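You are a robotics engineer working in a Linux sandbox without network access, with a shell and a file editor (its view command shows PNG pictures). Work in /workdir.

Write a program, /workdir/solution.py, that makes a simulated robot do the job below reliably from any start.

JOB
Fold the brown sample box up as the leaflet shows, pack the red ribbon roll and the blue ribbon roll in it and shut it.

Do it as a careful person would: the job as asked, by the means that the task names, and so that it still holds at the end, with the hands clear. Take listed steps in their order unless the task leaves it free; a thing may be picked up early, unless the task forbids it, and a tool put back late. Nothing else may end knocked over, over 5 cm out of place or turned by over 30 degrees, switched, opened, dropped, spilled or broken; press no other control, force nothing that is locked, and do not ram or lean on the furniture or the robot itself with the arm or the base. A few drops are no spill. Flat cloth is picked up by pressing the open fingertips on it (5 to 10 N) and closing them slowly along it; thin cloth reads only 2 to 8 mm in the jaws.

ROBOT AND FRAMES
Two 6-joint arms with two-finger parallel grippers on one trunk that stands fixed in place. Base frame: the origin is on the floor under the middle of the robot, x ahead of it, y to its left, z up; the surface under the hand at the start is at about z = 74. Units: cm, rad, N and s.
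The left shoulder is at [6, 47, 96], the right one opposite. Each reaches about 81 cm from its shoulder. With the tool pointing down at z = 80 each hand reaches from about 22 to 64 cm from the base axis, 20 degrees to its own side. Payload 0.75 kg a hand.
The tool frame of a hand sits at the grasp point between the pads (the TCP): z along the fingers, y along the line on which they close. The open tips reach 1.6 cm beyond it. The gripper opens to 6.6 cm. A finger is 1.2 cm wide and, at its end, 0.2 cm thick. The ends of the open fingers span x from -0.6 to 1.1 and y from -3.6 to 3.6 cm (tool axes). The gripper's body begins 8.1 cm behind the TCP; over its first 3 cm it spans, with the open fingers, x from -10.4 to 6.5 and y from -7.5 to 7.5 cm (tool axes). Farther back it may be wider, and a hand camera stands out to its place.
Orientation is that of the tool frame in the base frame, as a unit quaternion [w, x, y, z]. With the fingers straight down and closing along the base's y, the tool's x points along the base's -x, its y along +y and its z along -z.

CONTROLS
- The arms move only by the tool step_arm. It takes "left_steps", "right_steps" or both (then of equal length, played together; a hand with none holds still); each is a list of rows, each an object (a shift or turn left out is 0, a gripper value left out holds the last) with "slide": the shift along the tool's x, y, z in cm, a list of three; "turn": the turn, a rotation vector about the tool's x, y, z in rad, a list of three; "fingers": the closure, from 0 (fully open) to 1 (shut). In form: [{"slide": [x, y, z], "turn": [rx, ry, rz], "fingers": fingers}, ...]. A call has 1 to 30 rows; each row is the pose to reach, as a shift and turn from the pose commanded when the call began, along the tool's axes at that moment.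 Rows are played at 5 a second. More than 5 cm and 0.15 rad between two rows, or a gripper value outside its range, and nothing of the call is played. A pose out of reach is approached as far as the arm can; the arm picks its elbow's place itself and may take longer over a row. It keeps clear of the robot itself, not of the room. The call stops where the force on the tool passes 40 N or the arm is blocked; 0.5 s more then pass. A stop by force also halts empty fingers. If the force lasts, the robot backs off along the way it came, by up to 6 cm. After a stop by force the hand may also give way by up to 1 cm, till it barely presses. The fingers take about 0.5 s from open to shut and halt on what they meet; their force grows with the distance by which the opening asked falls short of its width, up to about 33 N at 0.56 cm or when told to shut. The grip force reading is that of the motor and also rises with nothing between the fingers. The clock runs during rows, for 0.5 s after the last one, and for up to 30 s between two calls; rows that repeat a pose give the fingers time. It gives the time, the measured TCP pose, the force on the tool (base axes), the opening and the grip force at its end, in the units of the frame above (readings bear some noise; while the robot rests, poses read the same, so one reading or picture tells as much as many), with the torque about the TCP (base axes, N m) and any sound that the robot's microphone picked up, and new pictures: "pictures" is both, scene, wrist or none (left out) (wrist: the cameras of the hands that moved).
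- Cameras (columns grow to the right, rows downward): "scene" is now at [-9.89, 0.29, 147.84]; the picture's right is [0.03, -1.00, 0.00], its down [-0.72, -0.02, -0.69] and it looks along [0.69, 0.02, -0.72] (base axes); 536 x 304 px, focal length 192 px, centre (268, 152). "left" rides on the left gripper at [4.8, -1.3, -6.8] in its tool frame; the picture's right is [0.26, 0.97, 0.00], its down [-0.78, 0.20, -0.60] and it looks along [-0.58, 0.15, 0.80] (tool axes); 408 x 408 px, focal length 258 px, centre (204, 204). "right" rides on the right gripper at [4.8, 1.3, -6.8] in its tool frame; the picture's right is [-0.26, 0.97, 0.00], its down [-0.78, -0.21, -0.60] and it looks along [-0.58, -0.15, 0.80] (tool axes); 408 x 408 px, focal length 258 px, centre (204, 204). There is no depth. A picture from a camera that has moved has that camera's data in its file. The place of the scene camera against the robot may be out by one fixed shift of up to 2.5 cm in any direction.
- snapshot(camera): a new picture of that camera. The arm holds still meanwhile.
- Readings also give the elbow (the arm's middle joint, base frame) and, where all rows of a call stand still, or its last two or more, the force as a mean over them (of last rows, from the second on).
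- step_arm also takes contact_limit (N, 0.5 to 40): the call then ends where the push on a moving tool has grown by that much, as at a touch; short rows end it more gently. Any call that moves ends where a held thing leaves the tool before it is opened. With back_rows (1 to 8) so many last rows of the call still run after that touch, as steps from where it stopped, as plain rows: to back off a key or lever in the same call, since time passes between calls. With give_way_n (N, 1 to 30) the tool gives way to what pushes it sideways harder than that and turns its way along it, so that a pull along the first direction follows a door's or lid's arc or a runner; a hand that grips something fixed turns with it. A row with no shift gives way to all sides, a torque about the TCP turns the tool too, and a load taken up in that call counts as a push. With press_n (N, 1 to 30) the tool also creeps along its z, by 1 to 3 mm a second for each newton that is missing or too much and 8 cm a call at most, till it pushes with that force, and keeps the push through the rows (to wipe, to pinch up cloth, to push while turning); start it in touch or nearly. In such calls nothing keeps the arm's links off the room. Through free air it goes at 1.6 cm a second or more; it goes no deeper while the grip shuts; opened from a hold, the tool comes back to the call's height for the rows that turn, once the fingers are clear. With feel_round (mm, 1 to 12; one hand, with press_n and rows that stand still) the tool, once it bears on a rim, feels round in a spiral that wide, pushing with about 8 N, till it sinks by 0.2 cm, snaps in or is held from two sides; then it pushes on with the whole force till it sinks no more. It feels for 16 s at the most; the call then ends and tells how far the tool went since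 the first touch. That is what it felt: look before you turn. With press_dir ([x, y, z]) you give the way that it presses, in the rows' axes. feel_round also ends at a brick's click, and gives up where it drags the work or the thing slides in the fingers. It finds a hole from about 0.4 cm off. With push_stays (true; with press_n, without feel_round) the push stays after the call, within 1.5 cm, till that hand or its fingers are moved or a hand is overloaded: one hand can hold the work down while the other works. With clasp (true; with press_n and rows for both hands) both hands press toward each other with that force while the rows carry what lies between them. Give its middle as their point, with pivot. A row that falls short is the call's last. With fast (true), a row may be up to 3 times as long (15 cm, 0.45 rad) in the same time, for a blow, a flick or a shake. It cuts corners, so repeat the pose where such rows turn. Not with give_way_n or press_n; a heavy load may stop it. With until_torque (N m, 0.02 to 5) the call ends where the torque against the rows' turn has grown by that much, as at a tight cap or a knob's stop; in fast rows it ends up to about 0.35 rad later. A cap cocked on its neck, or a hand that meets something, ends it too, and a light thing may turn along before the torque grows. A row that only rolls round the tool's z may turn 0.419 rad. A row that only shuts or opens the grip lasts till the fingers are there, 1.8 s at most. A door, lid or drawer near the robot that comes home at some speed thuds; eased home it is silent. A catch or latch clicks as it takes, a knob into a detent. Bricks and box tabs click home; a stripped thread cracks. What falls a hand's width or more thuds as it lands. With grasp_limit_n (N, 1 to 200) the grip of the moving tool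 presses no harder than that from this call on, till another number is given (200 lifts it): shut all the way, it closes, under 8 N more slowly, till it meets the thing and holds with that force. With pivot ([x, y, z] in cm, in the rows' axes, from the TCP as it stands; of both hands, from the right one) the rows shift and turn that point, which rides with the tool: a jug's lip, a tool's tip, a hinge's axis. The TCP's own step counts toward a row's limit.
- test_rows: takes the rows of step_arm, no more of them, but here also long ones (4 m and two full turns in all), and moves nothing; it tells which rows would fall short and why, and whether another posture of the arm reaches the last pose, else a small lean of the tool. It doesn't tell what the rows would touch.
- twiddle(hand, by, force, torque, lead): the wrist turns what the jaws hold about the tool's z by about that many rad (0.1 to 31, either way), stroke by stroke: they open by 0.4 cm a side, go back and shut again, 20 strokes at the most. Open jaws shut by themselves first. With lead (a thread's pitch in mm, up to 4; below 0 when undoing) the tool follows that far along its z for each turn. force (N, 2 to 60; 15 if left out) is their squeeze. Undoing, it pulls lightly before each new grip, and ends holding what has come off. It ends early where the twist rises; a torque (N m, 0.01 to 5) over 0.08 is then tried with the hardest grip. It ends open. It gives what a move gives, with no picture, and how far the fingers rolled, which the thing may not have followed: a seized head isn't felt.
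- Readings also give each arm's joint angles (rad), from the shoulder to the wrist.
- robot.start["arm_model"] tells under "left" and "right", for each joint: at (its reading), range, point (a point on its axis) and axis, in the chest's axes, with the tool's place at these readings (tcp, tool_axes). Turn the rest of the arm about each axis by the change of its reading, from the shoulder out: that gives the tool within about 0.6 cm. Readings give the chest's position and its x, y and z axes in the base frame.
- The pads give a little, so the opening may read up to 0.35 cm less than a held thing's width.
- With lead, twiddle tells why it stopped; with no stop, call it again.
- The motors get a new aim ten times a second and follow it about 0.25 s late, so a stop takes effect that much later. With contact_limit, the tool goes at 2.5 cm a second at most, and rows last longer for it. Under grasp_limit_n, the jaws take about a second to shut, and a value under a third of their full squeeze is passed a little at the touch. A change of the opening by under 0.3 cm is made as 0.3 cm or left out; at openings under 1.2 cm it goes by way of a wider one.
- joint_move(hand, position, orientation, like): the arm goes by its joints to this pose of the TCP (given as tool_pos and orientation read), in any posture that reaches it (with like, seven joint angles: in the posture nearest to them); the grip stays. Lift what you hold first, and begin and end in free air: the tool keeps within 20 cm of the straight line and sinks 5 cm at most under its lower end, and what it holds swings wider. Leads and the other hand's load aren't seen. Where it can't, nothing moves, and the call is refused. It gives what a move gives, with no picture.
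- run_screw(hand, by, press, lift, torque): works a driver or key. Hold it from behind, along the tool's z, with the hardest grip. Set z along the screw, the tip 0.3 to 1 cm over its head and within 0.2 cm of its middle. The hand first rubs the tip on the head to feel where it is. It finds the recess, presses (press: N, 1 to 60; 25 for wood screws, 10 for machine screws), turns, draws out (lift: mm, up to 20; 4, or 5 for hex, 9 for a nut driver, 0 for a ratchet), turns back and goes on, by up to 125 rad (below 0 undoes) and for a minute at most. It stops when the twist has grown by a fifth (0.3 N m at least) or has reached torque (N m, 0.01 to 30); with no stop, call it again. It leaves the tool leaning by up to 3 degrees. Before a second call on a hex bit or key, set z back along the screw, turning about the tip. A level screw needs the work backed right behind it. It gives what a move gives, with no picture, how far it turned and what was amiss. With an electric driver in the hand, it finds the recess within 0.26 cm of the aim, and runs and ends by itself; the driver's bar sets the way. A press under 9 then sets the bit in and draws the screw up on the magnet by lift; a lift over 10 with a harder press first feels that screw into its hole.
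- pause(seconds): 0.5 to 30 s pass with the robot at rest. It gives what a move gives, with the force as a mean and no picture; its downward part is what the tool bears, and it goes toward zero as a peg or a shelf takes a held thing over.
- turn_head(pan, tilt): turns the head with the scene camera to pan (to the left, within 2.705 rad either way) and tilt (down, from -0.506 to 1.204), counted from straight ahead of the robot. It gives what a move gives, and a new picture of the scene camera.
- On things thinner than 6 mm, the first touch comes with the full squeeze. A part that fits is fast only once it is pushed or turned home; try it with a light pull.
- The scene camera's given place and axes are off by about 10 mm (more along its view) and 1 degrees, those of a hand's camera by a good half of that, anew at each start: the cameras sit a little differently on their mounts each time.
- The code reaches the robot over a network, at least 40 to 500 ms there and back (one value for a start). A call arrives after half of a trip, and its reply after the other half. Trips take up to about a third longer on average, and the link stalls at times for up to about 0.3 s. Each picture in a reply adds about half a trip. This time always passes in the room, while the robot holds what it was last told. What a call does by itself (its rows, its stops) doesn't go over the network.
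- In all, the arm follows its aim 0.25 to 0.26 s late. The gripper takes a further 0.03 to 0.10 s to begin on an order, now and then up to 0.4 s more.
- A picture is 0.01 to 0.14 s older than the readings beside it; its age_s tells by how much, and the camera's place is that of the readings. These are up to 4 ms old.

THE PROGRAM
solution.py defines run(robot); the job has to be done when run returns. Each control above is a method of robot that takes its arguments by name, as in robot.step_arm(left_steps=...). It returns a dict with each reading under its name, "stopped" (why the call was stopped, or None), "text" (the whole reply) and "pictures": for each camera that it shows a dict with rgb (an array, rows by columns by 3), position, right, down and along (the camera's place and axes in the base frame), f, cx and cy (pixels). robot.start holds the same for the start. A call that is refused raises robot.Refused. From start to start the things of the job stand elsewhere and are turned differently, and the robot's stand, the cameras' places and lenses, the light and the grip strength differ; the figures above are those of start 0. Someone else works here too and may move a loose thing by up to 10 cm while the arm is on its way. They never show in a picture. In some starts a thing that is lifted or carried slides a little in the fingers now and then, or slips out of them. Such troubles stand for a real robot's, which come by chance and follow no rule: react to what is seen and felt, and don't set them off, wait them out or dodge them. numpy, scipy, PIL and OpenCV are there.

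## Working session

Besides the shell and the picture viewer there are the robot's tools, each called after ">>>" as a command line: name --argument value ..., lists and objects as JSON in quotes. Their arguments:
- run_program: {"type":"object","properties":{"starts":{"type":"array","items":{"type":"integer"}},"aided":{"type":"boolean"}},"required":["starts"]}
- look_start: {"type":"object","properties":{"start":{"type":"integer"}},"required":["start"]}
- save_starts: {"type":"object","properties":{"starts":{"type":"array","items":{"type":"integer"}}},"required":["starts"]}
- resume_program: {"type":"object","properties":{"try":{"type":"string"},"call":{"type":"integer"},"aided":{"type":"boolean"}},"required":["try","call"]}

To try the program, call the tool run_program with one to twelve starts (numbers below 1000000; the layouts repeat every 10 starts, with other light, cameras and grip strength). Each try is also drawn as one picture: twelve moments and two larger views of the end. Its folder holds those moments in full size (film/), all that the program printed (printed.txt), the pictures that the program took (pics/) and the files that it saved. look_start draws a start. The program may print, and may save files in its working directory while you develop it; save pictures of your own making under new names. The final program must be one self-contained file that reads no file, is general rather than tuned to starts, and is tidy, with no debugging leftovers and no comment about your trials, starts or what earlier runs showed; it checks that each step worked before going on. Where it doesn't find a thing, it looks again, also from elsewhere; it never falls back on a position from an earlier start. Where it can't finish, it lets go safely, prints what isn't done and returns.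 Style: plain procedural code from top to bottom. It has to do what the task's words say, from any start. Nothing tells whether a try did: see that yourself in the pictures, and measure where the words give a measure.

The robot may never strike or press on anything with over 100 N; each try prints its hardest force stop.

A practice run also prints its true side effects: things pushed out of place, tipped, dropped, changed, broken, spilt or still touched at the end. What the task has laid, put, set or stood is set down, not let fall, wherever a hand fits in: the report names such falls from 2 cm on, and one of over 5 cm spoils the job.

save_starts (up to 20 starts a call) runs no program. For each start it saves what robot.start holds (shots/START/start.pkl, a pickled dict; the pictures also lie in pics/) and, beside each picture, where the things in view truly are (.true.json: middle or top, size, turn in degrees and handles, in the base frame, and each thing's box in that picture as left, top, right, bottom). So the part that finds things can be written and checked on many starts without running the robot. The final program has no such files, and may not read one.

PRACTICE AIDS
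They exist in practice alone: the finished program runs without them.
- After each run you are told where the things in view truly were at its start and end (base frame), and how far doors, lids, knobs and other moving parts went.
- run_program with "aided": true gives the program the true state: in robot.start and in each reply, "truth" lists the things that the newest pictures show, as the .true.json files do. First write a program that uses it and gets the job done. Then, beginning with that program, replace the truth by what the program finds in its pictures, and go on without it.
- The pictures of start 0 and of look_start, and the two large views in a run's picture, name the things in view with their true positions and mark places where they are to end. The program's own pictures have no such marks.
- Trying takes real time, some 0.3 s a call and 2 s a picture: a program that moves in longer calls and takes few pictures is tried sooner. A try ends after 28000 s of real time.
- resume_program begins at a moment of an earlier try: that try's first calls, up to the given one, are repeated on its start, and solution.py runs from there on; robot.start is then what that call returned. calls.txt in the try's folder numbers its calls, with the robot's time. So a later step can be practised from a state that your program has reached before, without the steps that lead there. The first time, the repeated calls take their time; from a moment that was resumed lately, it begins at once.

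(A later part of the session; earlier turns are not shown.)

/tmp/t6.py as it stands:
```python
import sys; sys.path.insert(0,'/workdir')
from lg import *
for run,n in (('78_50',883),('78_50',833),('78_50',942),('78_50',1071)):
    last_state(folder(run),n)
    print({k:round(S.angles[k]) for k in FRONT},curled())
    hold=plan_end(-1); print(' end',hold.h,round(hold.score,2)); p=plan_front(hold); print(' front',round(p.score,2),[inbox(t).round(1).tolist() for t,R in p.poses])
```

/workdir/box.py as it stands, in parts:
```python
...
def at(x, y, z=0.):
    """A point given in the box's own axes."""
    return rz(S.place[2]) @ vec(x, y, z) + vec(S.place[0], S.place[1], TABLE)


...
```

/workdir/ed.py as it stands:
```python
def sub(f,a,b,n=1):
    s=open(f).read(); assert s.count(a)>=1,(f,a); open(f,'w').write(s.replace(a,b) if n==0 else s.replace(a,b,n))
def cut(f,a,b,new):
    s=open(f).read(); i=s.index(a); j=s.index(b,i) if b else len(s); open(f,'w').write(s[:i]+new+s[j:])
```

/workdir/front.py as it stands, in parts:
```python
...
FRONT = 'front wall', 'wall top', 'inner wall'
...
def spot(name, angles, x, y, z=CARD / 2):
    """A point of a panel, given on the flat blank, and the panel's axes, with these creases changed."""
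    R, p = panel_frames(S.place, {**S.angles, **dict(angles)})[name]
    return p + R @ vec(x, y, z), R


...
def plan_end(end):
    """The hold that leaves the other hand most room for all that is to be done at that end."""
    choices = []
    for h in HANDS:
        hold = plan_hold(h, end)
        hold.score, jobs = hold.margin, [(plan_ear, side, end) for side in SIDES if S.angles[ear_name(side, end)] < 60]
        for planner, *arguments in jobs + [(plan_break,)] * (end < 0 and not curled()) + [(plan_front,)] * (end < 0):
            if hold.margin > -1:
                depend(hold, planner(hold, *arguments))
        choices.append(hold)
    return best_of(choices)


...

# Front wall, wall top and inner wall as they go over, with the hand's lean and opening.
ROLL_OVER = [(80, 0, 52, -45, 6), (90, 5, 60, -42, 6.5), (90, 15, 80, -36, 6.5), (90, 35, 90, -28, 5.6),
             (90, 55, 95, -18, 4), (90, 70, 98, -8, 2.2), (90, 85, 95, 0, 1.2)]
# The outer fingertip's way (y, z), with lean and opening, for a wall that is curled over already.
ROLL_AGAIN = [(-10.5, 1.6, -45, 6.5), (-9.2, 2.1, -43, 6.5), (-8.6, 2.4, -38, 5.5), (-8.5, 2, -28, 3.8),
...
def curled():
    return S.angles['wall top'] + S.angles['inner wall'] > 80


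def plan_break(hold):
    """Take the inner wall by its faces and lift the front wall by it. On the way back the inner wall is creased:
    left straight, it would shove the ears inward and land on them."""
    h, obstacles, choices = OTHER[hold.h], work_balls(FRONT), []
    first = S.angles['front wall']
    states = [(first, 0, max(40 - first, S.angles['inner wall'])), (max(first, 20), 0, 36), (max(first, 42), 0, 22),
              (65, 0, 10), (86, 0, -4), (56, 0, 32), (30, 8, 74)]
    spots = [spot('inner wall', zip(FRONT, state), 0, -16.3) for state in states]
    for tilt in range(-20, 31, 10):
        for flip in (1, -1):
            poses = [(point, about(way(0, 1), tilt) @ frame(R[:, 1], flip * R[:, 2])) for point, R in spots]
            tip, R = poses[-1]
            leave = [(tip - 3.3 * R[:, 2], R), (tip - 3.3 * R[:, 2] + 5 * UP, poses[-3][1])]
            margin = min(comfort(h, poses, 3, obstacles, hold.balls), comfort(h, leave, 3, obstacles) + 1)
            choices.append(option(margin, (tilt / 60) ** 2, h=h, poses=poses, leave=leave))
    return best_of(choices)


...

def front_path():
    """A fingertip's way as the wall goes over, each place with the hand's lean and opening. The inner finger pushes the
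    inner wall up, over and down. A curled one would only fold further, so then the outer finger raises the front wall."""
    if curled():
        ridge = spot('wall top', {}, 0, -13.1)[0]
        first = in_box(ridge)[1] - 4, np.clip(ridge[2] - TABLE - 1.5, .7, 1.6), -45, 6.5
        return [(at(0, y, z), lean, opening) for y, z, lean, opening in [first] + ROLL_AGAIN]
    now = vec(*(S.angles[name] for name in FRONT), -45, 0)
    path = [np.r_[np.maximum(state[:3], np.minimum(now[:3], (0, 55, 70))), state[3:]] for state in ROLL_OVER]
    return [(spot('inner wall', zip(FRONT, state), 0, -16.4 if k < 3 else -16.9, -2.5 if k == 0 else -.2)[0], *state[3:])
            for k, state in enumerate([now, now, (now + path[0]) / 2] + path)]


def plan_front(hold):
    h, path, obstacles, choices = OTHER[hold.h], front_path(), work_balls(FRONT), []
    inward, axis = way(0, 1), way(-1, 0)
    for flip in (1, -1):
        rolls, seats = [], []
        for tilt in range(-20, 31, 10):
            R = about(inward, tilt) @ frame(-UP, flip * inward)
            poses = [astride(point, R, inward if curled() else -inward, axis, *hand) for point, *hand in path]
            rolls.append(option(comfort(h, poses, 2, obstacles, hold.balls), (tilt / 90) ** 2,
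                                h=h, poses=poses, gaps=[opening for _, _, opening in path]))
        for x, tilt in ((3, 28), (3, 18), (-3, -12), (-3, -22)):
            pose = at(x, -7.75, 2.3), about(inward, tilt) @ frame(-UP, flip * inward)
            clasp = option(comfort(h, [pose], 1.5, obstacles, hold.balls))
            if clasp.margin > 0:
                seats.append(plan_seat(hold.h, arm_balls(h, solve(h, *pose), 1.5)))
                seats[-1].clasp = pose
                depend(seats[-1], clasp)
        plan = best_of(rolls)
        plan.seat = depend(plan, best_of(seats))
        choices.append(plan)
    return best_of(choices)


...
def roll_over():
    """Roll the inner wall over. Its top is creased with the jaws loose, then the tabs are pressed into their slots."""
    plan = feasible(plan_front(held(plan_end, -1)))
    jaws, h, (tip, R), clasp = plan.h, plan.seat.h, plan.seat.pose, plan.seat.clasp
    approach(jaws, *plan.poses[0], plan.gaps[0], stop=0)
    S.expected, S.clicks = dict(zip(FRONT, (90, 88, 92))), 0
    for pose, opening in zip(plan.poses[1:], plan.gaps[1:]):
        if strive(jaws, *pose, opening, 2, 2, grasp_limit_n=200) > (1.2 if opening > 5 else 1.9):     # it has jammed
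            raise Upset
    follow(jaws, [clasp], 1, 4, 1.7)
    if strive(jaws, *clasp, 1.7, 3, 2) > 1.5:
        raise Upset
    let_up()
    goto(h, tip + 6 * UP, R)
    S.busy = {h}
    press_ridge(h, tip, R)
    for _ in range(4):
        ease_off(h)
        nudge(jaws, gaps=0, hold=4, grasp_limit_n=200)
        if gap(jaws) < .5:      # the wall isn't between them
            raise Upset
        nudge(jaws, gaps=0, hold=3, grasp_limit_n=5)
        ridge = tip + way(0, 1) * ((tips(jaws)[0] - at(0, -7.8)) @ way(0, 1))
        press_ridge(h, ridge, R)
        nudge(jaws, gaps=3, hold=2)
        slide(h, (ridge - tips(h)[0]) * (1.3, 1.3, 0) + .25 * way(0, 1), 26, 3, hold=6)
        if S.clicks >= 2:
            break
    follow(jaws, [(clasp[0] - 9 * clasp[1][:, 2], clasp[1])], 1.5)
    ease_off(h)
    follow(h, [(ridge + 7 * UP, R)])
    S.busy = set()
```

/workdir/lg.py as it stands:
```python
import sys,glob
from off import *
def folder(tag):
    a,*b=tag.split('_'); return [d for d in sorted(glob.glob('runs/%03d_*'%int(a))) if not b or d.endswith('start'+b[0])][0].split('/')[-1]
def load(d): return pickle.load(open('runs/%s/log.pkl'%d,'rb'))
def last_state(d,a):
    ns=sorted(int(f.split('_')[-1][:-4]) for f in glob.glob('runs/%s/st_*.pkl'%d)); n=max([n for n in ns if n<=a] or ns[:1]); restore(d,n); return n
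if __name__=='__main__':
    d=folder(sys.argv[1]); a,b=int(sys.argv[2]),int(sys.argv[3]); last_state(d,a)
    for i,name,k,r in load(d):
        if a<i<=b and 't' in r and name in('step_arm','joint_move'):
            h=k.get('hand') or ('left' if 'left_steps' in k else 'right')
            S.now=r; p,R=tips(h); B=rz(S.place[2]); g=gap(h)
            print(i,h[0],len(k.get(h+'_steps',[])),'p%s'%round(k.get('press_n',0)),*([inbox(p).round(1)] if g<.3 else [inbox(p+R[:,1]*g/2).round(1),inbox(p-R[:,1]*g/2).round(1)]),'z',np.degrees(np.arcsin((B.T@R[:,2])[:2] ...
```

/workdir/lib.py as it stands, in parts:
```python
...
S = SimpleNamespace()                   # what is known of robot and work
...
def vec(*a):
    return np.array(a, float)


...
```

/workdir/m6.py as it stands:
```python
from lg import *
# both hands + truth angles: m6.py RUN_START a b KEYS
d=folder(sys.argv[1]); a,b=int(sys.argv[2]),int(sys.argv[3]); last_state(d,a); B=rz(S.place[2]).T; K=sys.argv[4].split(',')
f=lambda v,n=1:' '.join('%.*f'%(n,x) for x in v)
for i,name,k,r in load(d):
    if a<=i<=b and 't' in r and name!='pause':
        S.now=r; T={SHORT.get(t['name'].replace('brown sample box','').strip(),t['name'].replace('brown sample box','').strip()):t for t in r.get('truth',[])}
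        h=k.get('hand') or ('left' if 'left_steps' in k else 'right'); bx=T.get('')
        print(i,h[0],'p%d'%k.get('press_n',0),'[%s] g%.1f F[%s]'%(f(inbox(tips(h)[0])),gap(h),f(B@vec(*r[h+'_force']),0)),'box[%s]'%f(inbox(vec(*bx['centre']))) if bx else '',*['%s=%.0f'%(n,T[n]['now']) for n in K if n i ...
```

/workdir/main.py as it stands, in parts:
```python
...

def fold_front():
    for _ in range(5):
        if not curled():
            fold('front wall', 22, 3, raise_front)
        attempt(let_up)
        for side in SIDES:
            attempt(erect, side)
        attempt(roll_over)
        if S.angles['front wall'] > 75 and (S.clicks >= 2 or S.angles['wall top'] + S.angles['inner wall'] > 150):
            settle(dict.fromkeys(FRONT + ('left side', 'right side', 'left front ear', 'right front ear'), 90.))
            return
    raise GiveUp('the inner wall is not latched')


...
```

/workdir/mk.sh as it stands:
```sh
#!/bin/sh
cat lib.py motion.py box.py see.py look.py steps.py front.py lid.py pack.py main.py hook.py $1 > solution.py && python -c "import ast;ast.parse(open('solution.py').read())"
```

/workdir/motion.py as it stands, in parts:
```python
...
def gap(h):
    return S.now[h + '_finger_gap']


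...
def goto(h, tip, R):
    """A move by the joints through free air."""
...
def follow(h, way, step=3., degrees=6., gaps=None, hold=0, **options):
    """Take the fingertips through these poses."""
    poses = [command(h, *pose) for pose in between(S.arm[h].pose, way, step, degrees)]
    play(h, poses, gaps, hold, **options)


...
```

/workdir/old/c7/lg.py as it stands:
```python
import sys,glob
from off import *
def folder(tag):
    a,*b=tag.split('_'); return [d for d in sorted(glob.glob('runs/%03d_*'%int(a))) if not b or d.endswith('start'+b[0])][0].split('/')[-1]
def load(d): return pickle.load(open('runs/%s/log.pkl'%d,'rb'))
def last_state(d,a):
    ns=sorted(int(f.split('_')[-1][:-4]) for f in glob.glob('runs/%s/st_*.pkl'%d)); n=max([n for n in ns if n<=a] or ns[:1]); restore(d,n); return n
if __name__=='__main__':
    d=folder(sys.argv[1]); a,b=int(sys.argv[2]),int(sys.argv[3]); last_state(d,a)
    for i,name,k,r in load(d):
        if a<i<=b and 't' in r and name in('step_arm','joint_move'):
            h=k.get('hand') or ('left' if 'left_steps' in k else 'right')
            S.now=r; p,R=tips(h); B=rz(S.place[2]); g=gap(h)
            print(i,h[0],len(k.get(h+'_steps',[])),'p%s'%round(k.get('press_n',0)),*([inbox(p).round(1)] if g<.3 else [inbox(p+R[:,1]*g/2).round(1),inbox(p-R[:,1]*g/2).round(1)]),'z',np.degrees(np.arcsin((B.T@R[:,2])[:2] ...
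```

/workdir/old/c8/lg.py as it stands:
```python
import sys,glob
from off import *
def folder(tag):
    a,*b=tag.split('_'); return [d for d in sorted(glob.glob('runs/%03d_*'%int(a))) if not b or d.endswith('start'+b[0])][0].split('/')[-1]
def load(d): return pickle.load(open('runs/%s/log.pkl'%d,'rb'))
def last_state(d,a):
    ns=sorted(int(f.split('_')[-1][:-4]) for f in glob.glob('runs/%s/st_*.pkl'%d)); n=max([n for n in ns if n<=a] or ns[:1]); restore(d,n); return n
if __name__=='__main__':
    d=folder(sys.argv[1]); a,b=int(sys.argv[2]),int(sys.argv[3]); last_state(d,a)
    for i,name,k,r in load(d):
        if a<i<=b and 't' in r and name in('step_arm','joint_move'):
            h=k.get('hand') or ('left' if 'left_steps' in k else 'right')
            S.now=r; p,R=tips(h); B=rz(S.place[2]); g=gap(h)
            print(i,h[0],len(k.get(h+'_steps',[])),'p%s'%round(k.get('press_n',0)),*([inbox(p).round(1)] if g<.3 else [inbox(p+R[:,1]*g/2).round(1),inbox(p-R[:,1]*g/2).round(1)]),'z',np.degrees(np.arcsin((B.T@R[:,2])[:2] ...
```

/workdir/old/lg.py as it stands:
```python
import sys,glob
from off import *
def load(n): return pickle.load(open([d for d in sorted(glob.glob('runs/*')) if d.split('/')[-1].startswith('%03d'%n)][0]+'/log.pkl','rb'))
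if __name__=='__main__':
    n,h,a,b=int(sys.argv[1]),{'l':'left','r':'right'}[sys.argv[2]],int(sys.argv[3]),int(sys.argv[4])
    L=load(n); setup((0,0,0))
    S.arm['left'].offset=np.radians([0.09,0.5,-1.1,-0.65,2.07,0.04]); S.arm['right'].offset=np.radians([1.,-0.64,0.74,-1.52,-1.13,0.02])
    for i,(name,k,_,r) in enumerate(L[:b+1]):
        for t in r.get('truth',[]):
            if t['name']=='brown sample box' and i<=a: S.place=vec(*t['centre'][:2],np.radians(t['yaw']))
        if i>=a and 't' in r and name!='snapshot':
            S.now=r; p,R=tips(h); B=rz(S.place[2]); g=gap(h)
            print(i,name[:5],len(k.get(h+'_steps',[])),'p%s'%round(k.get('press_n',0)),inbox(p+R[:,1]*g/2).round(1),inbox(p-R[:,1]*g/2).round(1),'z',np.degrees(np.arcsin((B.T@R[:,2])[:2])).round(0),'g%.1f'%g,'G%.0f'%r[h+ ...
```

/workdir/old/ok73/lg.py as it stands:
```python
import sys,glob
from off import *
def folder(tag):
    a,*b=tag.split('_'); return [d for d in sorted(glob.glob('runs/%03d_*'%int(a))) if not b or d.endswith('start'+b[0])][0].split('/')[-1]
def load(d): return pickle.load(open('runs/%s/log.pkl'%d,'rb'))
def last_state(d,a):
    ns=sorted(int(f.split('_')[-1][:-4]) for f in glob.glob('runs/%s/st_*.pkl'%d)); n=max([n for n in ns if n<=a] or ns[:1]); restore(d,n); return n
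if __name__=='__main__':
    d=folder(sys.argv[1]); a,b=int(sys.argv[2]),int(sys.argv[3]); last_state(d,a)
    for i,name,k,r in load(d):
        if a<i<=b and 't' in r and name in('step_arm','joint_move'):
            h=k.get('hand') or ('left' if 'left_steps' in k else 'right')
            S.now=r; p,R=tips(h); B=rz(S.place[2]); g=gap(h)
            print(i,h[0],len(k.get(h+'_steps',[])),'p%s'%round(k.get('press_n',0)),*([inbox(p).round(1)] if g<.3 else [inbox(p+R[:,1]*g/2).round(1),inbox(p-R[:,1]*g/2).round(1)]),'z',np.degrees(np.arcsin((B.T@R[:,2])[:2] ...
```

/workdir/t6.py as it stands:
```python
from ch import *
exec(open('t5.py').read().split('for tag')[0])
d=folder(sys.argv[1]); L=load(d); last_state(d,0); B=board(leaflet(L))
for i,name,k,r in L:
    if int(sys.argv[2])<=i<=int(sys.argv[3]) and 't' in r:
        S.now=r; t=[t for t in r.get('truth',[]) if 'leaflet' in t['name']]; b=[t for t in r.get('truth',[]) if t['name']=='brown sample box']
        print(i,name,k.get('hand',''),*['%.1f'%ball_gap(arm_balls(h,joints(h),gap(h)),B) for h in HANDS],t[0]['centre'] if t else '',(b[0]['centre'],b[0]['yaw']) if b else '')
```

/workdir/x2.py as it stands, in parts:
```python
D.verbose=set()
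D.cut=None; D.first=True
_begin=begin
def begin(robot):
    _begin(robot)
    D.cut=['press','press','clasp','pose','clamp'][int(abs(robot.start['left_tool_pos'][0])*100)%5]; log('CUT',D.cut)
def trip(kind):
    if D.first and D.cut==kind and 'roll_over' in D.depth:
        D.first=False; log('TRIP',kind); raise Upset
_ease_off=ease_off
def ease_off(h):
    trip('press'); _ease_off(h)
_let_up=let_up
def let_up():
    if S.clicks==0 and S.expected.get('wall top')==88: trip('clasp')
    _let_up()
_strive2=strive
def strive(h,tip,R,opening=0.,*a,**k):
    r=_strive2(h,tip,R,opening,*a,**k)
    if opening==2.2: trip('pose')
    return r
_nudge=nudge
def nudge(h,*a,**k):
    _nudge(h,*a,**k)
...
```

```bash
cd /workdir && for a in "79_57 698 717" "79_54 602 640" "79_58 672 700"; do echo == $a; python3 m6.py $a LS,RS,LFE,RFE,FW,WT,IW | cut -c1-150; done
```

```text
== 79_57 698 717
699 l p0 [-0.0 -13.2 12.7] g6.6 F[4 -4 1] box[-0.4 -0.2 0.1] LS=82 RS=78 LFE=83 RFE=86 FW=50 WT=26 IW=69  
700 l p0 [0.0 -13.2 3.7] g6.6 F[4 -3 3] box[-0.4 -0.2 0.1] LS=82 RS=78 LFE=83 RFE=86 FW=50 WT=26 IW=69  
701 l p0 [-0.3 -8.3 3.9] g6.6 F[4 -6 3] box[-0.4 -0.2 0.1] LS=81 RS=78 LFE=86 RFE=95 FW=72 WT=28 IW=73  
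702 l p0 [-0.1 -7.0 4.1] g6.6 F[4 -6 2] box[-0.4 -0.2 0.1] LS=81 RS=79 LFE=83 RFE=86 FW=53 WT=26 IW=70  
703 l p0 [-0.2 -6.9 3.5] g5.3 F[5 -10 3] box[-0.4 -0.2 0.1] LS=81 RS=79 LFE=83 RFE=86 FW=63 WT=26 IW=75  
704 l p0 [-0.3 -6.9 3.7] g5.4 F[2 -6 -6] box[-0.4 -0.2 0.1] LS=80 RS=79 LFE=84 RFE=86 FW=65 WT=24 IW=74  
705 l p0 [-0.4 -6.9 3.2] g4.7 F[5 -11 4] box[-0.4 -0.1 0.1] LS=81 RS=80 LFE=89 RFE=94 FW=67 WT=10 IW=96  
706 l p0 [-0.4 -7.3 2.6] g4.0 F[3 -9 4] box[-0.4 -0.1 0.1] LS=90 RS=90 LFE=88 RFE=94 FW=64 WT=3 IW=116  
707 l p0 [-0.4 -7.3 2.6] g4.0 F[-4 -2 10] box[-0.4 -0.1 0.1] LS=90 RS=90 LFE=88 RFE=94 FW=65 WT=3 IW=117  
708 l p0 [-0.4 -7.1 2.8] g4.0 F[3 -8 4] box[-0.5 -0.2 0.3] LS=92 RS=92 LFE=99 RFE=102 FW=71 WT=2 IW=118  
709 l p0 [-0.4 -7.0 2.5] g4.0 F[-9 8 7] box[-0.5 -0.2 0.1] LS=92 RS=92 LFE=99 RFE=103 FW=72 WT=2 IW=117  
710 l p0 [-0.4 -7.4 2.7] g4.2 F[0 -7 7] box[-0.4 -0.2 0.1] LS=92 RS=92 LFE=100 RFE=103 FW=72 WT=8 IW=112  
711 l p0 [-0.4 -7.4 2.6] g4.2 F[-7 9 15] box[-0.4 -0.2 0.1] LS=92 RS=92 LFE=99 RFE=103 FW=72 WT=8 IW=112  
712 l p0 [0.9 -8.3 2.7] g4.2 F[-11 11 -0] box[0.9 -1.1 0.2] LS=92 RS=92 LFE=100 RFE=103 FW=72 WT=8 IW=112  
713 l p0 [0.8 -8.4 2.5] g4.2 F[-12 10 12] box[1.0 -1.2 0.1] LS=91 RS=92 LFE=99 RFE=102 FW=72 WT=7 IW=112  
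714 l p0 [1.4 -8.6 2.6] g4.2 F[-12 4 1] box[1.2 -1.4 0.1] LS=91 RS=92 LFE=99 RFE=102 FW=72 WT=7 IW=113  
715 l p0 [1.6 -8.6 2.6] g4.2 F[-11 -2 0] box[1.3 -1.4 0.1] LS=91 RS=92 LFE=99 RFE=102 FW=72 WT=7 IW=113  
716 l p0 [5.0 -7.3 2.4] g5.7 F[3 -6 2] box[1.3 -1.4 0.1] LS=83 RS=79 LFE=87 RFE=86 FW=74 WT=14 IW=70  
717 l p0 [6.8 -6.6 13.6] g5.7 F[-1 0 -4] box[1.3 -1.4 0.1] LS=82 RS=78 LFE=83 RFE=86 FW=52 WT=15 IW=69  
== 79_54 602 640
603 l p0 [0.0 -13.2 12.6] g6.6 F[5 -3 3] box[-0.0 -0.5 0.1] LS=83 RS=83 LFE=84 RFE=86 FW=50 WT=27 IW=71  
604 l p0 [0.0 -13.2 3.7] g6.6 F[4 -4 4] box[-0.0 -0.5 0.1] LS=83 RS=83 LFE=84 RFE=86 FW=50 WT=27 IW=71  
605 l p0 [-0.2 -8.4 3.8] g6.6 F[5 -5 4] box[-0.0 -0.5 0.1] LS=82 RS=83 LFE=84 RFE=86 FW=65 WT=30 IW=77  
606 l p0 [-0.1 -7.0 4.1] g6.6 F[5 -5 2] box[-0.0 -0.5 0.1] LS=82 RS=83 LFE=84 RFE=86 FW=54 WT=28 IW=72  
607 l p0 [-0.3 -7.0 3.6] g5.5 F[5 -7 2] box[-0.1 -0.5 0.1] LS=82 RS=83 LFE=84 RFE=86 FW=61 WT=23 IW=78  
608 l p0 [-0.3 -6.7 3.8] g5.6 F[2 -5 -1] box[-0.1 -0.5 0.1] LS=82 RS=83 LFE=85 RFE=86 FW=67 WT=23 IW=71  
609 l p0 [-0.6 -7.6 2.7] g4.1 F[4 -10 1] box[-0.3 -0.4 0.1] LS=88 RS=88 LFE=88 RFE=89 FW=56 WT=11 IW=108  
610 l p0 [-0.6 -7.5 2.8] g4.1 F[5 -16 5] box[-0.3 -0.4 0.1] LS=88 RS=88 LFE=89 RFE=90 FW=56 WT=12 IW=107  
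611 l p0 [-0.6 -7.2 2.6] g4.0 F[3 -14 6] box[-0.3 -0.4 0.1] LS=91 RS=91 LFE=99 RFE=100 FW=65 WT=2 IW=117  
612 l p0 [-0.7 -7.3 2.5] g4.0 F[-10 1 1] box[-0.3 -0.4 0.1] LS=91 RS=91 LFE=97 RFE=98 FW=65 WT=2 IW=117  
613 l p0 [-0.3 -7.2 2.5] g4.0 F[0 -9 2] box[-0.1 -0.5 0.3] LS=92 RS=92 LFE=104 RFE=105 FW=70 WT=3 IW=116  
614 l p0 [-0.2 -7.3 2.3] g4.0 F[-8 0 2] box[-0.1 -0.5 0.1] LS=92 RS=92 LFE=105 RFE=105 FW=71 WT=3 IW=116  
615 l p0 [-0.1 -7.6 2.2] g4.1 F[-0 -8 2] box[-0.0 -0.6 0.3] LS=92 RS=92 LFE=105 RFE=105 FW=71 WT=8 IW=111  
616 l p0 [1.0 -8.2 2.7] g4.1 F[-14 12 0] box[1.4 -1.5 0.5] LS=92 RS=92 LFE=105 RFE=105 FW=72 WT=6 IW=113  
617 l p0 [1.6 -8.3 2.5] g4.1 F[-9 -5 0] box[1.8 -1.7 0.4] LS=92 RS=92 LFE=108 RFE=108 FW=75 WT=4 IW=113  
618 l p0 [1.8 -8.3 2.5] g4.1 F[-17 14 -2] box[1.9 -1.8 0.4] LS=92 RS=92 LFE=107 RFE=107 FW=75 WT=4 IW=113  
619 l p0 [1.8 -8.5 2.5] g4.1 F[-16 10 -2] box[2.0 -1.8 0.4] LS=92 RS=92 LFE=106 RFE=107 FW=74 WT=4 IW=114  
620 r p6 [1.4 3.3 0.3] g0.0 F[6 -0 12] box[2.2 -1.7 0.5] LS=92 RS=92 LFE=106 RFE=106 FW=74 WT=4 IW=114  
621 r p0 [1.2 5.3 6.5] g0.0 F[1 0 -5] box[5.5 -0.4 0.6] LS=92 RS=92 LFE=107 RFE=107 FW=76 WT=4 IW=113  
622 r p0 [1.2 5.3 6.6] g0.0 F[-0 0 -4] box[5.5 -0.4 0.6] LS=92 RS=92 LFE=107 RFE=107 FW=76 WT=4 IW=113  
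623 r p0 [-3.9 -9.1 11.9] g0.0 F[4 5 4] box[5.6 -0.4 0.6] LS=92 RS=92 LFE=107 RFE=107 FW=76 WT=5 IW=113  
624 r p0 [-4.1 -9.0 6.9] g0.0 F[5 6 5] box[5.8 -0.4 0.5] LS=92 RS=92 LFE=107 RFE=107 FW=76 WT=5 IW=113  
625 r p5 [-4.3 -9.1 5.3] g0.0 F[4 5 5] box[6.0 -0.4 0.5] LS=92 RS=92 LFE=107 RFE=107 FW=76 WT=5 IW=113  
626 r p12 [-4.3 -8.8 3.5] g0.0 F[2 3 6] box[6.4 -0.2 0.5] LS=92 RS=92 LFE=106 RFE=107 FW=76 WT=5 IW=113  
627 r p19 [-4.8 -8.9 3.7] g0.0 F[8 14 24] box[6.5 -0.3 0.5] LS=92 RS=92 LFE=106 RFE=106 FW=76 WT=5 IW=113  
628 r p26 [-4.9 -8.9 3.8] g0.0 F[3 12 28] box[6.5 -0.3 0.5] LS=92 RS=92 LFE=106 RFE=106 FW=76 WT=5 IW=113  
629 r p26 [-5.0 -8.9 4.2] g0.0 F[-4 7 27] box[6.4 -0.3 0.5] LS=92 RS=92 LFE=106 RFE=106 FW=76 WT=5 IW=113  
630 r p5 [-4.6 -8.9 3.8] g0.0 F[-11 -4 8] box[6.6 -0.4 0.5] LS=92 RS=92 LFE=89 RFE=106 FW=76 WT=5 IW=113  
631 r p0 [-4.1 -8.6 3.7] g0.0 F[-12 -4 0] box[7.1 -0.2 0.5] LS=92 RS=92 LFE=89 RFE=106 FW=76 WT=5 IW=113  
632 r p0 [-4.0 -8.6 3.6] g0.0 F[-2 -2 3] box[7.1 -0.2 0.5] LS=92 RS=92 LFE=89 RFE=106 FW=76 WT=5 IW=113  
633 l p0 [5.8 -6.7 2.6] g4.0 F[1 2 0] box[7.1 -0.2 0.5] LS=92 RS=92 LFE=89 RFE=106 FW=76 WT=5 IW=113  
634 l p0 [5.6 -6.9 2.5] g4.2 F[2 1 0] box[7.1 -0.3 0.5] LS=92 RS=92 LFE=89 RFE=105 FW=75 WT=13 IW=106  
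635 r p0 [-3.9 -8.2 6.5] g0.0 F[1 -2 -5] box[7.0 -0.4 0.5] LS=88 RS=92 LFE=88 RFE=105 FW=74 WT=13 IW=106  
636 r p5 [-4.3 -8.5 5.8] g0.0 F[6 5 3] box[6.9 -0.4 0.5] LS=88 RS=92 LFE=88 RFE=104 FW=74 WT=14 IW=105  
637 r p12 [-4.1 -8.0 3.6] g0.0 F[2 1 2] box[6.9 -0.4 0.5] LS=88 RS=92 LFE=88 RFE=104 FW=74 WT=14 IW=105  
638 r p19 [-4.7 -8.2 3.8] g0.0 F[10 13 22] box[6.9 -0.4 0.5] LS=88 RS=92 LFE=88 RFE=104 FW=74 WT=14 IW=105  
639 r p26 [-4.8 -8.1 4.1] g0.0 F[4 9 26] box[6.8 -0.4 0.5] LS=88 RS=92 LFE=88 RFE=103 FW=74 WT=14 IW=105  
640 r p26 [-4.8 -8.1 4.3] g0.0 F[-4 0 26] box[6.8 -0.5 0.5] LS=88 RS=92 LFE=88 RFE=103 FW=74 WT=14 IW=105  
== 79_58 672 700
673 l p0 [0.1 -13.0 12.8] g6.6 F[6 -4 1] box[-0.1 0.3 0.1] LS=82 RS=84 LFE=86 RFE=86 FW=52 WT=45 IW=67  
674 l p0 [0.1 -13.0 3.6] g6.6 F[5 -4 4] box[-0.1 0.3 0.1] LS=82 RS=84 LFE=86 RFE=86 FW=52 WT=45 IW=67  
675 l p0 [0.1 -8.2 3.8] g6.6 F[6 -6 3] box[-0.1 0.2 0.1] LS=82 RS=84 LFE=87 RFE=86 FW=52 WT=45 IW=67  
676 l p0 [-0.2 -7.1 3.9] g6.6 F[7 -7 2] box[-0.1 0.2 0.1] LS=82 RS=84 LFE=88 RFE=86 FW=54 WT=45 IW=67  
677 l p0 [-0.3 -7.1 4.0] g6.6 F[3 -4 -1] box[-0.1 0.2 0.1] LS=82 RS=84 LFE=89 RFE=86 FW=56 WT=44 IW=66  
678 l p0 [-0.3 -7.0 3.8] g5.5 F[6 -9 1] box[-0.1 0.2 0.1] LS=82 RS=84 LFE=98 RFE=86 FW=70 WT=42 IW=64  
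679 l p0 [-0.3 -6.8 3.9] g5.5 F[4 -7 3] box[-0.1 0.2 0.1] LS=82 RS=84 LFE=98 RFE=87 FW=74 WT=38 IW=67  
680 l p0 [-0.3 -6.9 3.1] g3.8 F[6 -10 4] box[-0.2 0.3 0.1] LS=84 RS=84 LFE=89 RFE=89 FW=87 WT=46 IW=77  
681 l p0 [-0.3 -7.1 2.8] g2.9 F[3 -7 4] box[-0.2 0.3 0.1] LS=86 RS=86 LFE=89 RFE=89 FW=88 WT=49 IW=91  
682 l p0 [-0.4 -7.1 2.6] g2.8 F[-1 -2 8] box[-0.2 0.3 0.1] LS=86 RS=86 LFE=91 RFE=91 FW=89 WT=51 IW=93  
683 l p0 [-0.2 -7.6 2.2] g1.8 F[-3 5 1] box[-0.2 0.3 0.1] LS=87 RS=87 LFE=90 RFE=90 FW=89 WT=59 IW=105 STOP 
684 l p0 [-0.2 -7.6 2.3] g1.8 F[3 -6 -1] box[-0.2 0.2 0.1] LS=87 RS=87 LFE=90 RFE=90 FW=89 WT=59 IW=104  
685 l p0 [-0.2 -7.9 2.4] g1.1 F[-4 5 2] box[-0.2 0.2 0.1] LS=88 RS=88 LFE=90 RFE=90 FW=90 WT=64 IW=112 STOP 
686 l p0 [-0.3 -8.0 2.5] g1.1 F[7 -12 0] box[-0.2 0.2 0.1] LS=88 RS=88 LFE=90 RFE=90 FW=90 WT=64 IW=112  
687 l p0 [-0.3 -7.9 2.5] g1.1 F[2 -9 4] box[-0.2 0.2 0.1] LS=88 RS=88 LFE=90 RFE=90 FW=90 WT=64 IW=110  
688 l p0 [1.8 -7.7 3.6] g1.7 F[-7 7 -5] box[-0.2 0.2 0.1] LS=87 RS=87 LFE=90 RFE=90 FW=89 WT=60 IW=99  
689 l p0 [1.8 -7.5 3.3] g1.8 F[4 -15 8] box[-0.2 0.2 0.1] LS=87 RS=87 LFE=92 RFE=92 FW=91 WT=60 IW=98  
690 l p0 [2.4 -7.7 2.6] g1.8 F[-4 -1 5] box[-0.2 0.2 0.1] LS=88 RS=88 LFE=90 RFE=90 FW=89 WT=64 IW=101  
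691 l p0 [2.7 -7.7 2.5] g1.7 F[-7 6 -4] box[-0.2 0.2 0.1] LS=88 RS=88 LFE=90 RFE=90 FW=89 WT=64 IW=102  
692 r p6 [0.2 4.5 0.5] g0.0 F[5 5 11] box[-0.0 0.4 0.1] LS=88 RS=88 LFE=90 RFE=90 FW=89 WT=64 IW=102  
693 r p0 [0.9 5.3 5.7] g0.0 F[1 0 -0] box[0.6 0.9 0.1] LS=88 RS=88 LFE=90 RFE=90 FW=89 WT=64 IW=102 STOP 
694 r p0 [0.5 5.0 9.4] g0.0 F[0 1 -4] box[0.6 0.9 0.1] LS=88 RS=88 LFE=90 RFE=90 FW=89 WT=64 IW=102  
695 r p0 [0.5 5.0 9.4] g0.0 F[-0 -0 -4] box[0.6 0.9 0.1] LS=88 RS=88 LFE=90 RFE=90 FW=89 WT=64 IW=102  
696 r p0 [-2.6 -9.1 11.6] g0.0 F[7 6 2] box[0.6 0.9 0.1] LS=88 RS=88 LFE=90 RFE=90 FW=89 WT=64 IW=102  
697 r p0 [-2.5 -9.1 6.8] g0.0 F[5 5 4] box[0.6 0.9 0.1] LS=88 RS=88 LFE=90 RFE=90 FW=89 WT=64 IW=102  
698 r p5 [-2.6 -9.4 5.6] g0.0 F[7 8 8] box[0.4 0.7 0.2] LS=88 RS=88 LFE=90 RFE=90 FW=89 WT=64 IW=102  
699 r p12 [-2.6 -9.5 5.7] g0.0 F[5 4 12] box[0.3 0.7 0.3] LS=88 RS=88 LFE=90 RFE=90 FW=89 WT=67 IW=99  
700 r p19 [-2.7 -9.3 5.6] g0.0 F[3 1 18] box[0.3 0.7 0.2] LS=88 RS=88 LFE=90 RFE=90 FW=89 WT=80 IW=88  
```

```bash
cd /workdir && cat > /tmp/e1.py <<'EOF'
import sys; sys.path.insert(0,'/workdir')
from ed import *
cut('front.py',"# The outer fingertip's way (y, z), with lean","def plan_break(hold):",'''

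def curl():
    """How far the inner wall is turned against the front wall."""
    return S.angles['wall top'] + S.angles['inner wall']


''')
sub('front.py','''# Front wall, wall top and inner wall as they go over''','''CURLED, HANGING = 80, 150       # the inner wall points into the box; it hangs down inside the front wall
# Front wall, wall top and inner wall as they go over''')
cut('front.py','def front_path():','def plan_front(hold):','''def front_path():
    """The way of the fingertip that pushes the inner wall up, over and down, with the hand's lean and opening.
    A curled wall would only fold further, so then the other finger keeps close and raises the front wall."""
    if curl() > HANGING:
        return [(at(0, -7.8 + opening / 2, 2), 0, opening) for opening in (4.5, 1.2)]
    now = vec(*(S.angles[name] for name in FRONT), -45, 0)
    path = np.array(ROLL_OVER, float)
    path[:, :3] = np.maximum(path[:, :3], np.minimum(now[:3], (0, 55, 70)))
    path = np.vstack([now, now, (now + path[0]) / 2, path])
    if curl() > CURLED:
        path[:, 4] = 6, 4.6, 4.2, *(.5 + .6 * path[3:, 4])
    return [(spot('inner wall', zip(FRONT, state), 0, -16.4 if k < 3 else -16.9, -2.5 if k == 0 else -.2)[0], *state[3:])
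            for k, state in enumerate(path)]


''')
sub('front.py','inward if curled() else -inward','-inward')
sub('front.py','not curled()','curl() < CURLED')
sub('main.py','if not curled():','if curl() < CURLED:')
cut('front.py',"        if strive(jaws, *pose, opening, 2, 2, grasp_limit_n=200) >","    let_up()\n    goto(h",'''        short = strive(jaws, *pose, opening, 2, 2, grasp_limit_n=200)
        if short > (1.2 if opening > 5 else 1.9) or gap(jaws) > opening + 1.3:      # it has jammed
            raise Upset
    follow(jaws, [clasp], 1, 4, 1.7)
    if strive(jaws, *clasp, 1.7, 3, 2) > 1.5:
        raise Upset
''')
sub('front.py',"if gap(jaws) < .5:      # the wall isn't between them","if not .5 < gap(jaws) < 1.6:        # the folded wall isn't between them")
sub('main.py',"(S.clicks >= 2 or S.angles['wall top'] + S.angles['inner wall'] > 150)","S.clicks >= 2")
sub('main.py',"""def fold_front():
    for _ in range(5):""","""def fold_front():
    for _ in range(6):""")
EOF
python3 /tmp/e1.py && sed -i 's/curled()/curl()/' /tmp/t6.py && ./mk.sh x2.py && python3 /tmp/t6.py; grep -n "curl" *.py | grep -v solution; sed -n '/^def fold_front/,/^def fold_lid/p' main.py; cat look.py
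```

```text
{'front wall': 51, 'wall top': 31, 'inner wall': 70} 101.77360816518127
front.py:46:        for planner, *arguments in jobs + [(plan_break,)] * (end < 0 and curl() < CURLED) + [(plan_front,)] * (end < 0):
front.py:137:def curl():
front.py:192:    A curled wall would only fold further, so then the other finger keeps close and raises the front wall."""
front.py:193:    if curl() > HANGING:
front.py:199:    if curl() > CURLED:
main.py:62:        if curl() < CURLED:
def fold_front():
    for _ in range(6):
        if curl() < CURLED:
            fold('front wall', 22, 3, raise_front)
        attempt(let_up)
        for side in SIDES:
            attempt(erect, side)
        attempt(roll_over)
        if S.angles['front wall'] > 75 and S.clicks >= 2:
            settle(dict.fromkeys(FRONT + ('left side', 'right side', 'left front ear', 'right front ear'), 90.))
            return
    raise GiveUp('the inner wall is not latched')


def fold_lid_edges():


# ---------------------------------------------------------------- looking

GAZE = unit(vec(-.13, 0, 1))            # the part of a hand's picture that its fingers leave clear
LOOKOUT = {'left': vec(33, 31, 97), 'right': vec(33, -36, 99)}
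TILT = .88                              # of the head
PLACE_SPREAD = vec(1, 1, .1)


def travel(h, tip, R):
    """A move through free air, by way of a higher place if anything is in between."""
    other = OTHER[h]
    obstacles = np.vstack([work_balls(), arm_balls(other, joints(other) + S.arm[other].offset, gap(other))])
    start, first, last = tips(h), joints(h) + S.arm[h].offset, solve(h, tip, R)
    if last is None:
        raise Upset

    def clearance(qs):
        path = np.vstack([np.linspace(a, b, 13)[1:] for a, b in zip(qs, qs[1:])])[:-1]
        return min(min(ball_gap(b, obstacles), (b[:, 2] - b[:, 3]).min() - TABLE, room_gap(b))
                   for b in (arm_balls(h, q, gap(h)) for q in path))

    routes = [[]]
    for rise in (5, 10, 16):
        for shift in vec(0, 0, rise), vec(0, -8 * MIRROR[h], rise), vec(-8, 0, rise):
            routes += [[(start[0] + shift, start[1])], [(tip + shift, R)], [(start[0] + shift, start[1]), (tip + shift, R)]]
    best, choice = -np.inf, []
    for route in routes:
        qs = [solve(h, *pose) for pose in route]
        if all(ease(h, q) > 0 for q in qs):
            room = clearance([first, *qs, last])
            if room > best + .3:
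                best, choice = room, route
            if best > 2.5:
                break
    for pose in choice + [(tip, R)]:
        goto(h, *pose)


def gazing(target, tip, right):
    """The hand's orientation that shows the target from this place."""
    return frame(target - tip, right) @ frame(GAZE, vec(0, 1, 0)).T


def park(h):
    """Out of the way, with open fingers and the box in view."""
    tip = LOOKOUT[h]
    R = gazing(at(0, 3 + 4 * MIRROR[h], 2), tip, vec(MIRROR[h], 0, 0))
    if np.linalg.norm(tips(h)[0] - tip) > 3 or np.linalg.norm(rotvec(tips(h)[1].T @ R)) > .15:
        travel(h, tip, R)
    if gap(h) < FULL_GAP - .3:
        nudge(h, gaps=FULL_GAP, hold=1)


def calibration_poses(h, count):
    """Views of the blank in postures as unlike each other as can be."""
    obstacles, poses, postures = work_balls(), [], []
    for target in (at(0, -9), at(0, 6), at(0, 23)):
        for side in (-50, 0, 50):
            for lean, R in leanings(h, target, (0, 20, 40, 55), side=side):
                for distance in (16, 24):
                    pose = target - distance * R @ GAZE, R
                    if pose[0][0] > DECK[0] + 6 and pose[0][2] > TABLE + 11 and comfort(h, [pose], FULL_GAP, obstacles) > 2.5:
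                        poses.append(pose)
                        postures.append(solve(h, *pose) * (2, 2, 2, 1, 1.5, .7))
                        break
    postures = np.array(postures)
    chosen = [np.linalg.norm(postures - postures.mean(0), axis=1).argmin()]
    while len(chosen) < count:
        chosen.append(np.linalg.norm(postures[:, None] - postures[chosen], axis=2).min(1).argmax())
    return [poses[k] for k in sorted(chosen, key=lambda k: postures[k][5])]


def accept(state):
    S.place, S.angles = vec(*state[:2], state[2] % (2 * np.pi)), dict(zip(HINGES, state[3:]))


def settle(angles):
    """These creases are known, and stay as they are till they are worked on."""
    S.angles.update(angles)
    S.loose -= set(angles)
    S.expected = {name: angle for name, angle in S.expected.items() if name not in angles}


def block_of(centre):
    """Points on the two rims of a roll that lies there."""
    ring = [ROLL_WIDTH / 2 * vec(np.cos(a), np.sin(a), 0) for a in np.arange(0, 6.28, .2)]
    return np.array([vec(*centre, TABLE + z) + p for z in (0, ROLL_HEIGHT) for p in ring])


def hull_middle(points):
    m = cv2.moments(cv2.convexHull(points.astype(np.float32)))
    return vec(m['m10'], m['m01']) / (m['m00'] + 1e-9), m['m00']


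def find_roll(view, colour):
    """Where the picture shows that roll, and its size there against that of a roll lying flat."""
    red, green, blue = np.log(view.rgb).transpose(2, 0, 1)
    tint = red - np.maximum(green, blue) - (green - blue).clip(0) if colour == 'red' else blue - np.maximum(red, green)
    mask = (tint > (.27 if colour == 'red' else .14)) & (view.rgb.max(2) > .2)
    count, labels = cv2.connectedComponents(cv2.morphologyEx(mask.astype(np.uint8), cv2.MORPH_CLOSE, np.ones((3, 3))))
    best = None
    for k in np.flatnonzero(np.bincount(labels.ravel())[1:] > 15) + 1:
        blob = np.argwhere(labels == k)[:, None, ::-1] + [(-.4, 0), (.4, 0), (0, -.4), (0, .4)]
        middle, area = hull_middle(blob.reshape(-1, 2))
        centre = seen = ground(view, middle, ROLL_HEIGHT / 2)[:2]
        for _ in range(2):
            model, model_area = hull_middle(project(view, block_of(centre)))
            centre = centre + seen - ground(view, model, ROLL_HEIGHT / 2)[:2]
        size = area / (model_area + 1e-9)
        if 18 < centre[0] < 80 and abs(centre[1]) < 65 and .3 < size < 1.6:
            if best is None or abs(size - 1) < abs(best[1] - 1):
                best = centre, size
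    return best


def chart_table(views):
    """Map how far each spot is from the table's edge, and from things that are no part of the job."""
    x, y = np.mgrid[:CHART[0], :CHART[1]]
    spots = np.dstack([x, y - CHART[1] // 2, np.full(CHART, TABLE)])
    top, drop, busy = np.zeros((3, *CHART), np.uint8)

    def disc(size):
        return cv2.getStructuringElement(cv2.MORPH_ELLIPSE, (size, size))

    for view in views:
        view.eye = eye(view)
        uv, job = project(view, spots), silhouette(view, stacked_frames(box_state()))
        for centre in S.rolls.values():
            cv2.fillConvexPoly(job, cv2.convexHull(project(view, block_of(centre)).astype(np.int32)), 1)
        seen = sample(1 - cv2.dilate(view.hidden.astype(np.float32), disc(7)), uv) > .9
        light = sample(view.rgb[..., 1], uv)
        top |= seen & (light > .5)
        drop |= seen & (light < .4)
        marked = sample(view.edges[..., 0] + view.edges[..., 2], uv) > .06 ** 2
        busy[seen] = (marked & (sample(cv2.dilate(job, disc(9)), uv) == 0))[seen]
    parts = cv2.connectedComponents(cv2.morphologyEx(top, cv2.MORPH_OPEN, disc(5)))[1]
    table = np.zeros(CHART, np.uint8)
    cv2.fillConvexPoly(table, cv2.convexHull(cv2.findNonZero(np.uint8(parts == mapped(parts, at(0, 0))))), 1)
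    S.footing = cv2.distanceTransform(table, cv2.DIST_L2, 5) - cv2.distanceTransform(1 - table, cv2.DIST_L2, 5)
    count, parts, sizes, _ = cv2.connectedComponentsWithStats(
        cv2.morphologyEx(busy & (S.footing > 4), cv2.MORPH_CLOSE, disc(5)))
    covered = np.zeros(CHART, np.uint8)
    for k in np.flatnonzero(sizes[1:, cv2.CC_STAT_AREA] > 40) + 1:
        cv2.fillConvexPoly(covered, cv2.convexHull(cv2.findNonZero(np.uint8(parts == k))), 1)
    sight = spots.reshape(-1, 3) - views[0].eye[1]      # a thing may rise steeply from its near edge on
    sight /= np.hypot(sight[:, :1], sight[:, 1:2])
    depth = sum(mapped(covered, spots.reshape(-1, 3) - k * sight) for k in range(10)).reshape(CHART)
    S.elbow_room = distance_transform_edt(np.arange(HEADROOM) >= 3 * (covered * depth)[..., None])


def fits(views, state):
    """Whether the pictures show card, and hardly any table, within the box's outline."""
    card = empty = 0
    for view in views:
        inside = view.card[silhouette(view, stacked_frames(state)) > 0]
        card, empty = card + (inside > 0).sum() / view.scale ** 2, empty + (inside < 0).sum() / view.scale ** 2
    return card > 90 * len(views) and empty < .13 * card


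def box_moved():
    view, state = picture('scene'), box_state()
    best, shift = align(view, state)
    here = (view.card * silhouette(view, stacked_frames(state))).sum()
    return np.linalg.norm(shift) > .9 * view.scale and best - here > 20 * view.scale ** 2


def track(views, expected):
    """Fit the box to the pictures, starting from where it was and what should have happened to it."""
    before = box_state()
    hoped = np.r_[S.place, [expected.get(name, S.angles[name]) for name in HINGES]]
    loose = [k for k, name in enumerate(HINGES, 3) if name in S.loose]
    toll = np.where(before == hoped, .12, .04)[3:]

    def merit(state):
        return agreement(views, state) - toll @ np.minimum(np.abs(state - before), np.abs(state - hoped) + 2)[3:]

    def placed(state):
        return refine(views, state, np.r_[PLACE_SPREAD, 0 * state[3:]], (.9, .5))[0]

    def scan(state, keys, step):
        trials = [state]
        for k in keys:
            low = -40 if 'ear' in HINGES[k - 3] else -8 * (state[k] > 8)
            angles = np.arange(low, 126, step)
            if len(keys) > 1:
                angles = angles[angles < max(before[k], hoped[k]) + 35]
            trials = [np.r_[trial[:k], angle, trial[k + 1:]] for trial in trials for angle in angles]
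        return max([state] + trials, key=merit)

    def polished(state):
        for k in loose:
            parent = PANELS[HINGES[k - 3]].parent
            if hoped[k] != before[k] and parent in expected:
                state = scan(state, (HINGES.index(parent) + 3, k), 9)
        for _ in range(2):
            first = state
            for k in loose:
                state = scan(state, (k,), 6)
            spread = np.r_[PLACE_SPREAD, [6. * (k in loose) for k in range(3, len(state))]]
            state = refine(views, state, spread, (.7, .45, .3))[0]
            if np.abs(state - first)[3:].max() < 10:
                break
        return state

    seeds = [hoped, (hoped + before) / 2, before] if expected else [before]
    seeds += [search(views[0], seed, range(-12, 13, 4)) for seed in seeds]
    seeds = sorted(map(placed, seeds), key=merit, reverse=True)
    state = polished(seeds[0])
    return state if fits(views, state) else max([state, *map(polished, seeds[1:])], key=merit)


def gather():
    """Pictures from the head, and from each hand that is free to withdraw."""
    free = [h for h in HANDS if h not in S.busy]
    for h in sorted(free, key=lambda h: -np.linalg.norm(tips(h)[0] - LOOKOUT[h])):
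        park(h)
    call('pause', seconds=.5)
    return [picture(camera) for camera in ('scene', *free)]


def note_rolls(views):
    for colour in COLOURS:
        found = [f for f in (find_roll(view, colour) for view in views) if f]
        S.rolls.pop(colour, None)
        if found:
            S.rolls[colour] = min(found, key=lambda f: abs(f[1] - 1))[0]


def glances():
    """Pictures from the head turned this way and that; it ends turned as before."""
    for pan, tilt in ((.6, TILT), (-.6, TILT), (0, TILT - .3), (0, TILT + .25)):
        view = digest('scene', call('turn_head', pan=pan, tilt=tilt)['pictures']['scene'])
        call('turn_head', pan=0, tilt=TILT)
        yield view


def look():
    """Bring up to date where the box and the rolls are, and how far each crease is folded."""
    expected, S.expected, elsewhere = S.expected, {}, glances()
    S.loose |= set(expected)
    for attempt in range(5):
        try:
            views = gather()
        except Upset:
            withdraw()
            continue
        state = track(views, expected)
        if fits(views, state):
            accept(state)
            note_rolls(views)
            return
        withdraw()
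        S.place = search(next(elsewhere) if attempt else views[0], box_state(), range(0, 360, 10))[:3]
    raise GiveUp('the box is not to be seen')


def seek_roll(colour):
    elsewhere = glances()
    while colour not in S.rolls:
        view = next(elsewhere, None)
        if view is None:
            raise GiveUp('the %s roll is not to be seen' % colour)
        found = find_roll(view, colour)
        if found:
            S.rolls[colour] = found[0]


def calibrate():
    """Find the errors of the cameras and the joints from many views of the flat blank. False if it moved meanwhile."""
    views, known = [], (S.errors, S.known)
    for h in HANDS:
        for pose in calibration_poses(h, 7):
            travel(h, *pose)
            call('pause', seconds=.5)
            views.append(picture(h))
        park(h)
        if box_moved():
            return False
    views += gather()
    state = box_state()
    shifts = [align(view, state)[1] for view in views]
    state, miss = refine(views, state, np.r_[3 * PLACE_SPREAD, 0 * state[3:]], (1.5, 1.2, .8, .5, .4), True, shifts)
    if miss > .6:
        S.errors, S.known = known
        return False
    for h in HANDS:
        S.arm[h].offset = S.errors[CAMERAS[h]][6:]
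        take_stock(h)
    accept(state)
    return True


def survey():
    """Find the blank, the rolls, the table's edges and the leaflet, and calibrate."""
    first = digest('scene', call('turn_head', pan=0, tilt=TILT)['pictures']['scene'])
    accept(search(first, box_state(), range(0, 360, 10)))
    elsewhere = glances()
    for _ in range(4):
        try:
            views = gather()
            state = search(views[0], box_state(), range(0, 360, 10))
            state = refine(views[:1], state, np.r_[2 * PLACE_SPREAD, 0 * state[3:]], (2, 1, .5))[0]
            if not fits(views[:1], state):
                accept(search(next(elsewhere), state, range(0, 360, 10)))
                continue
            accept(state)
            note_rolls(views[:1])
            chart_table([first, views[0]])
            if calibrate():
                views = gather()
                note_rolls(views)
                chart_table([first, views[0]])
                return
        except Upset:
            withdraw()
    raise GiveUp('the flat box is not to be seen')Traceback (most recent call last):
  File "/tmp/t6.py", line 6, in <module>
    hold=plan_end(-1); print(' end',hold.h,round(hold.score,2)); p=plan_front(hold); print(' front',round(p.score,2),[inbox(t).round(1).tolist() for t,R in p.poses])
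  File "<string>", line 1432, in plan_end
TypeError: can't multiply sequence by non-int of type 'numpy.bool'
```

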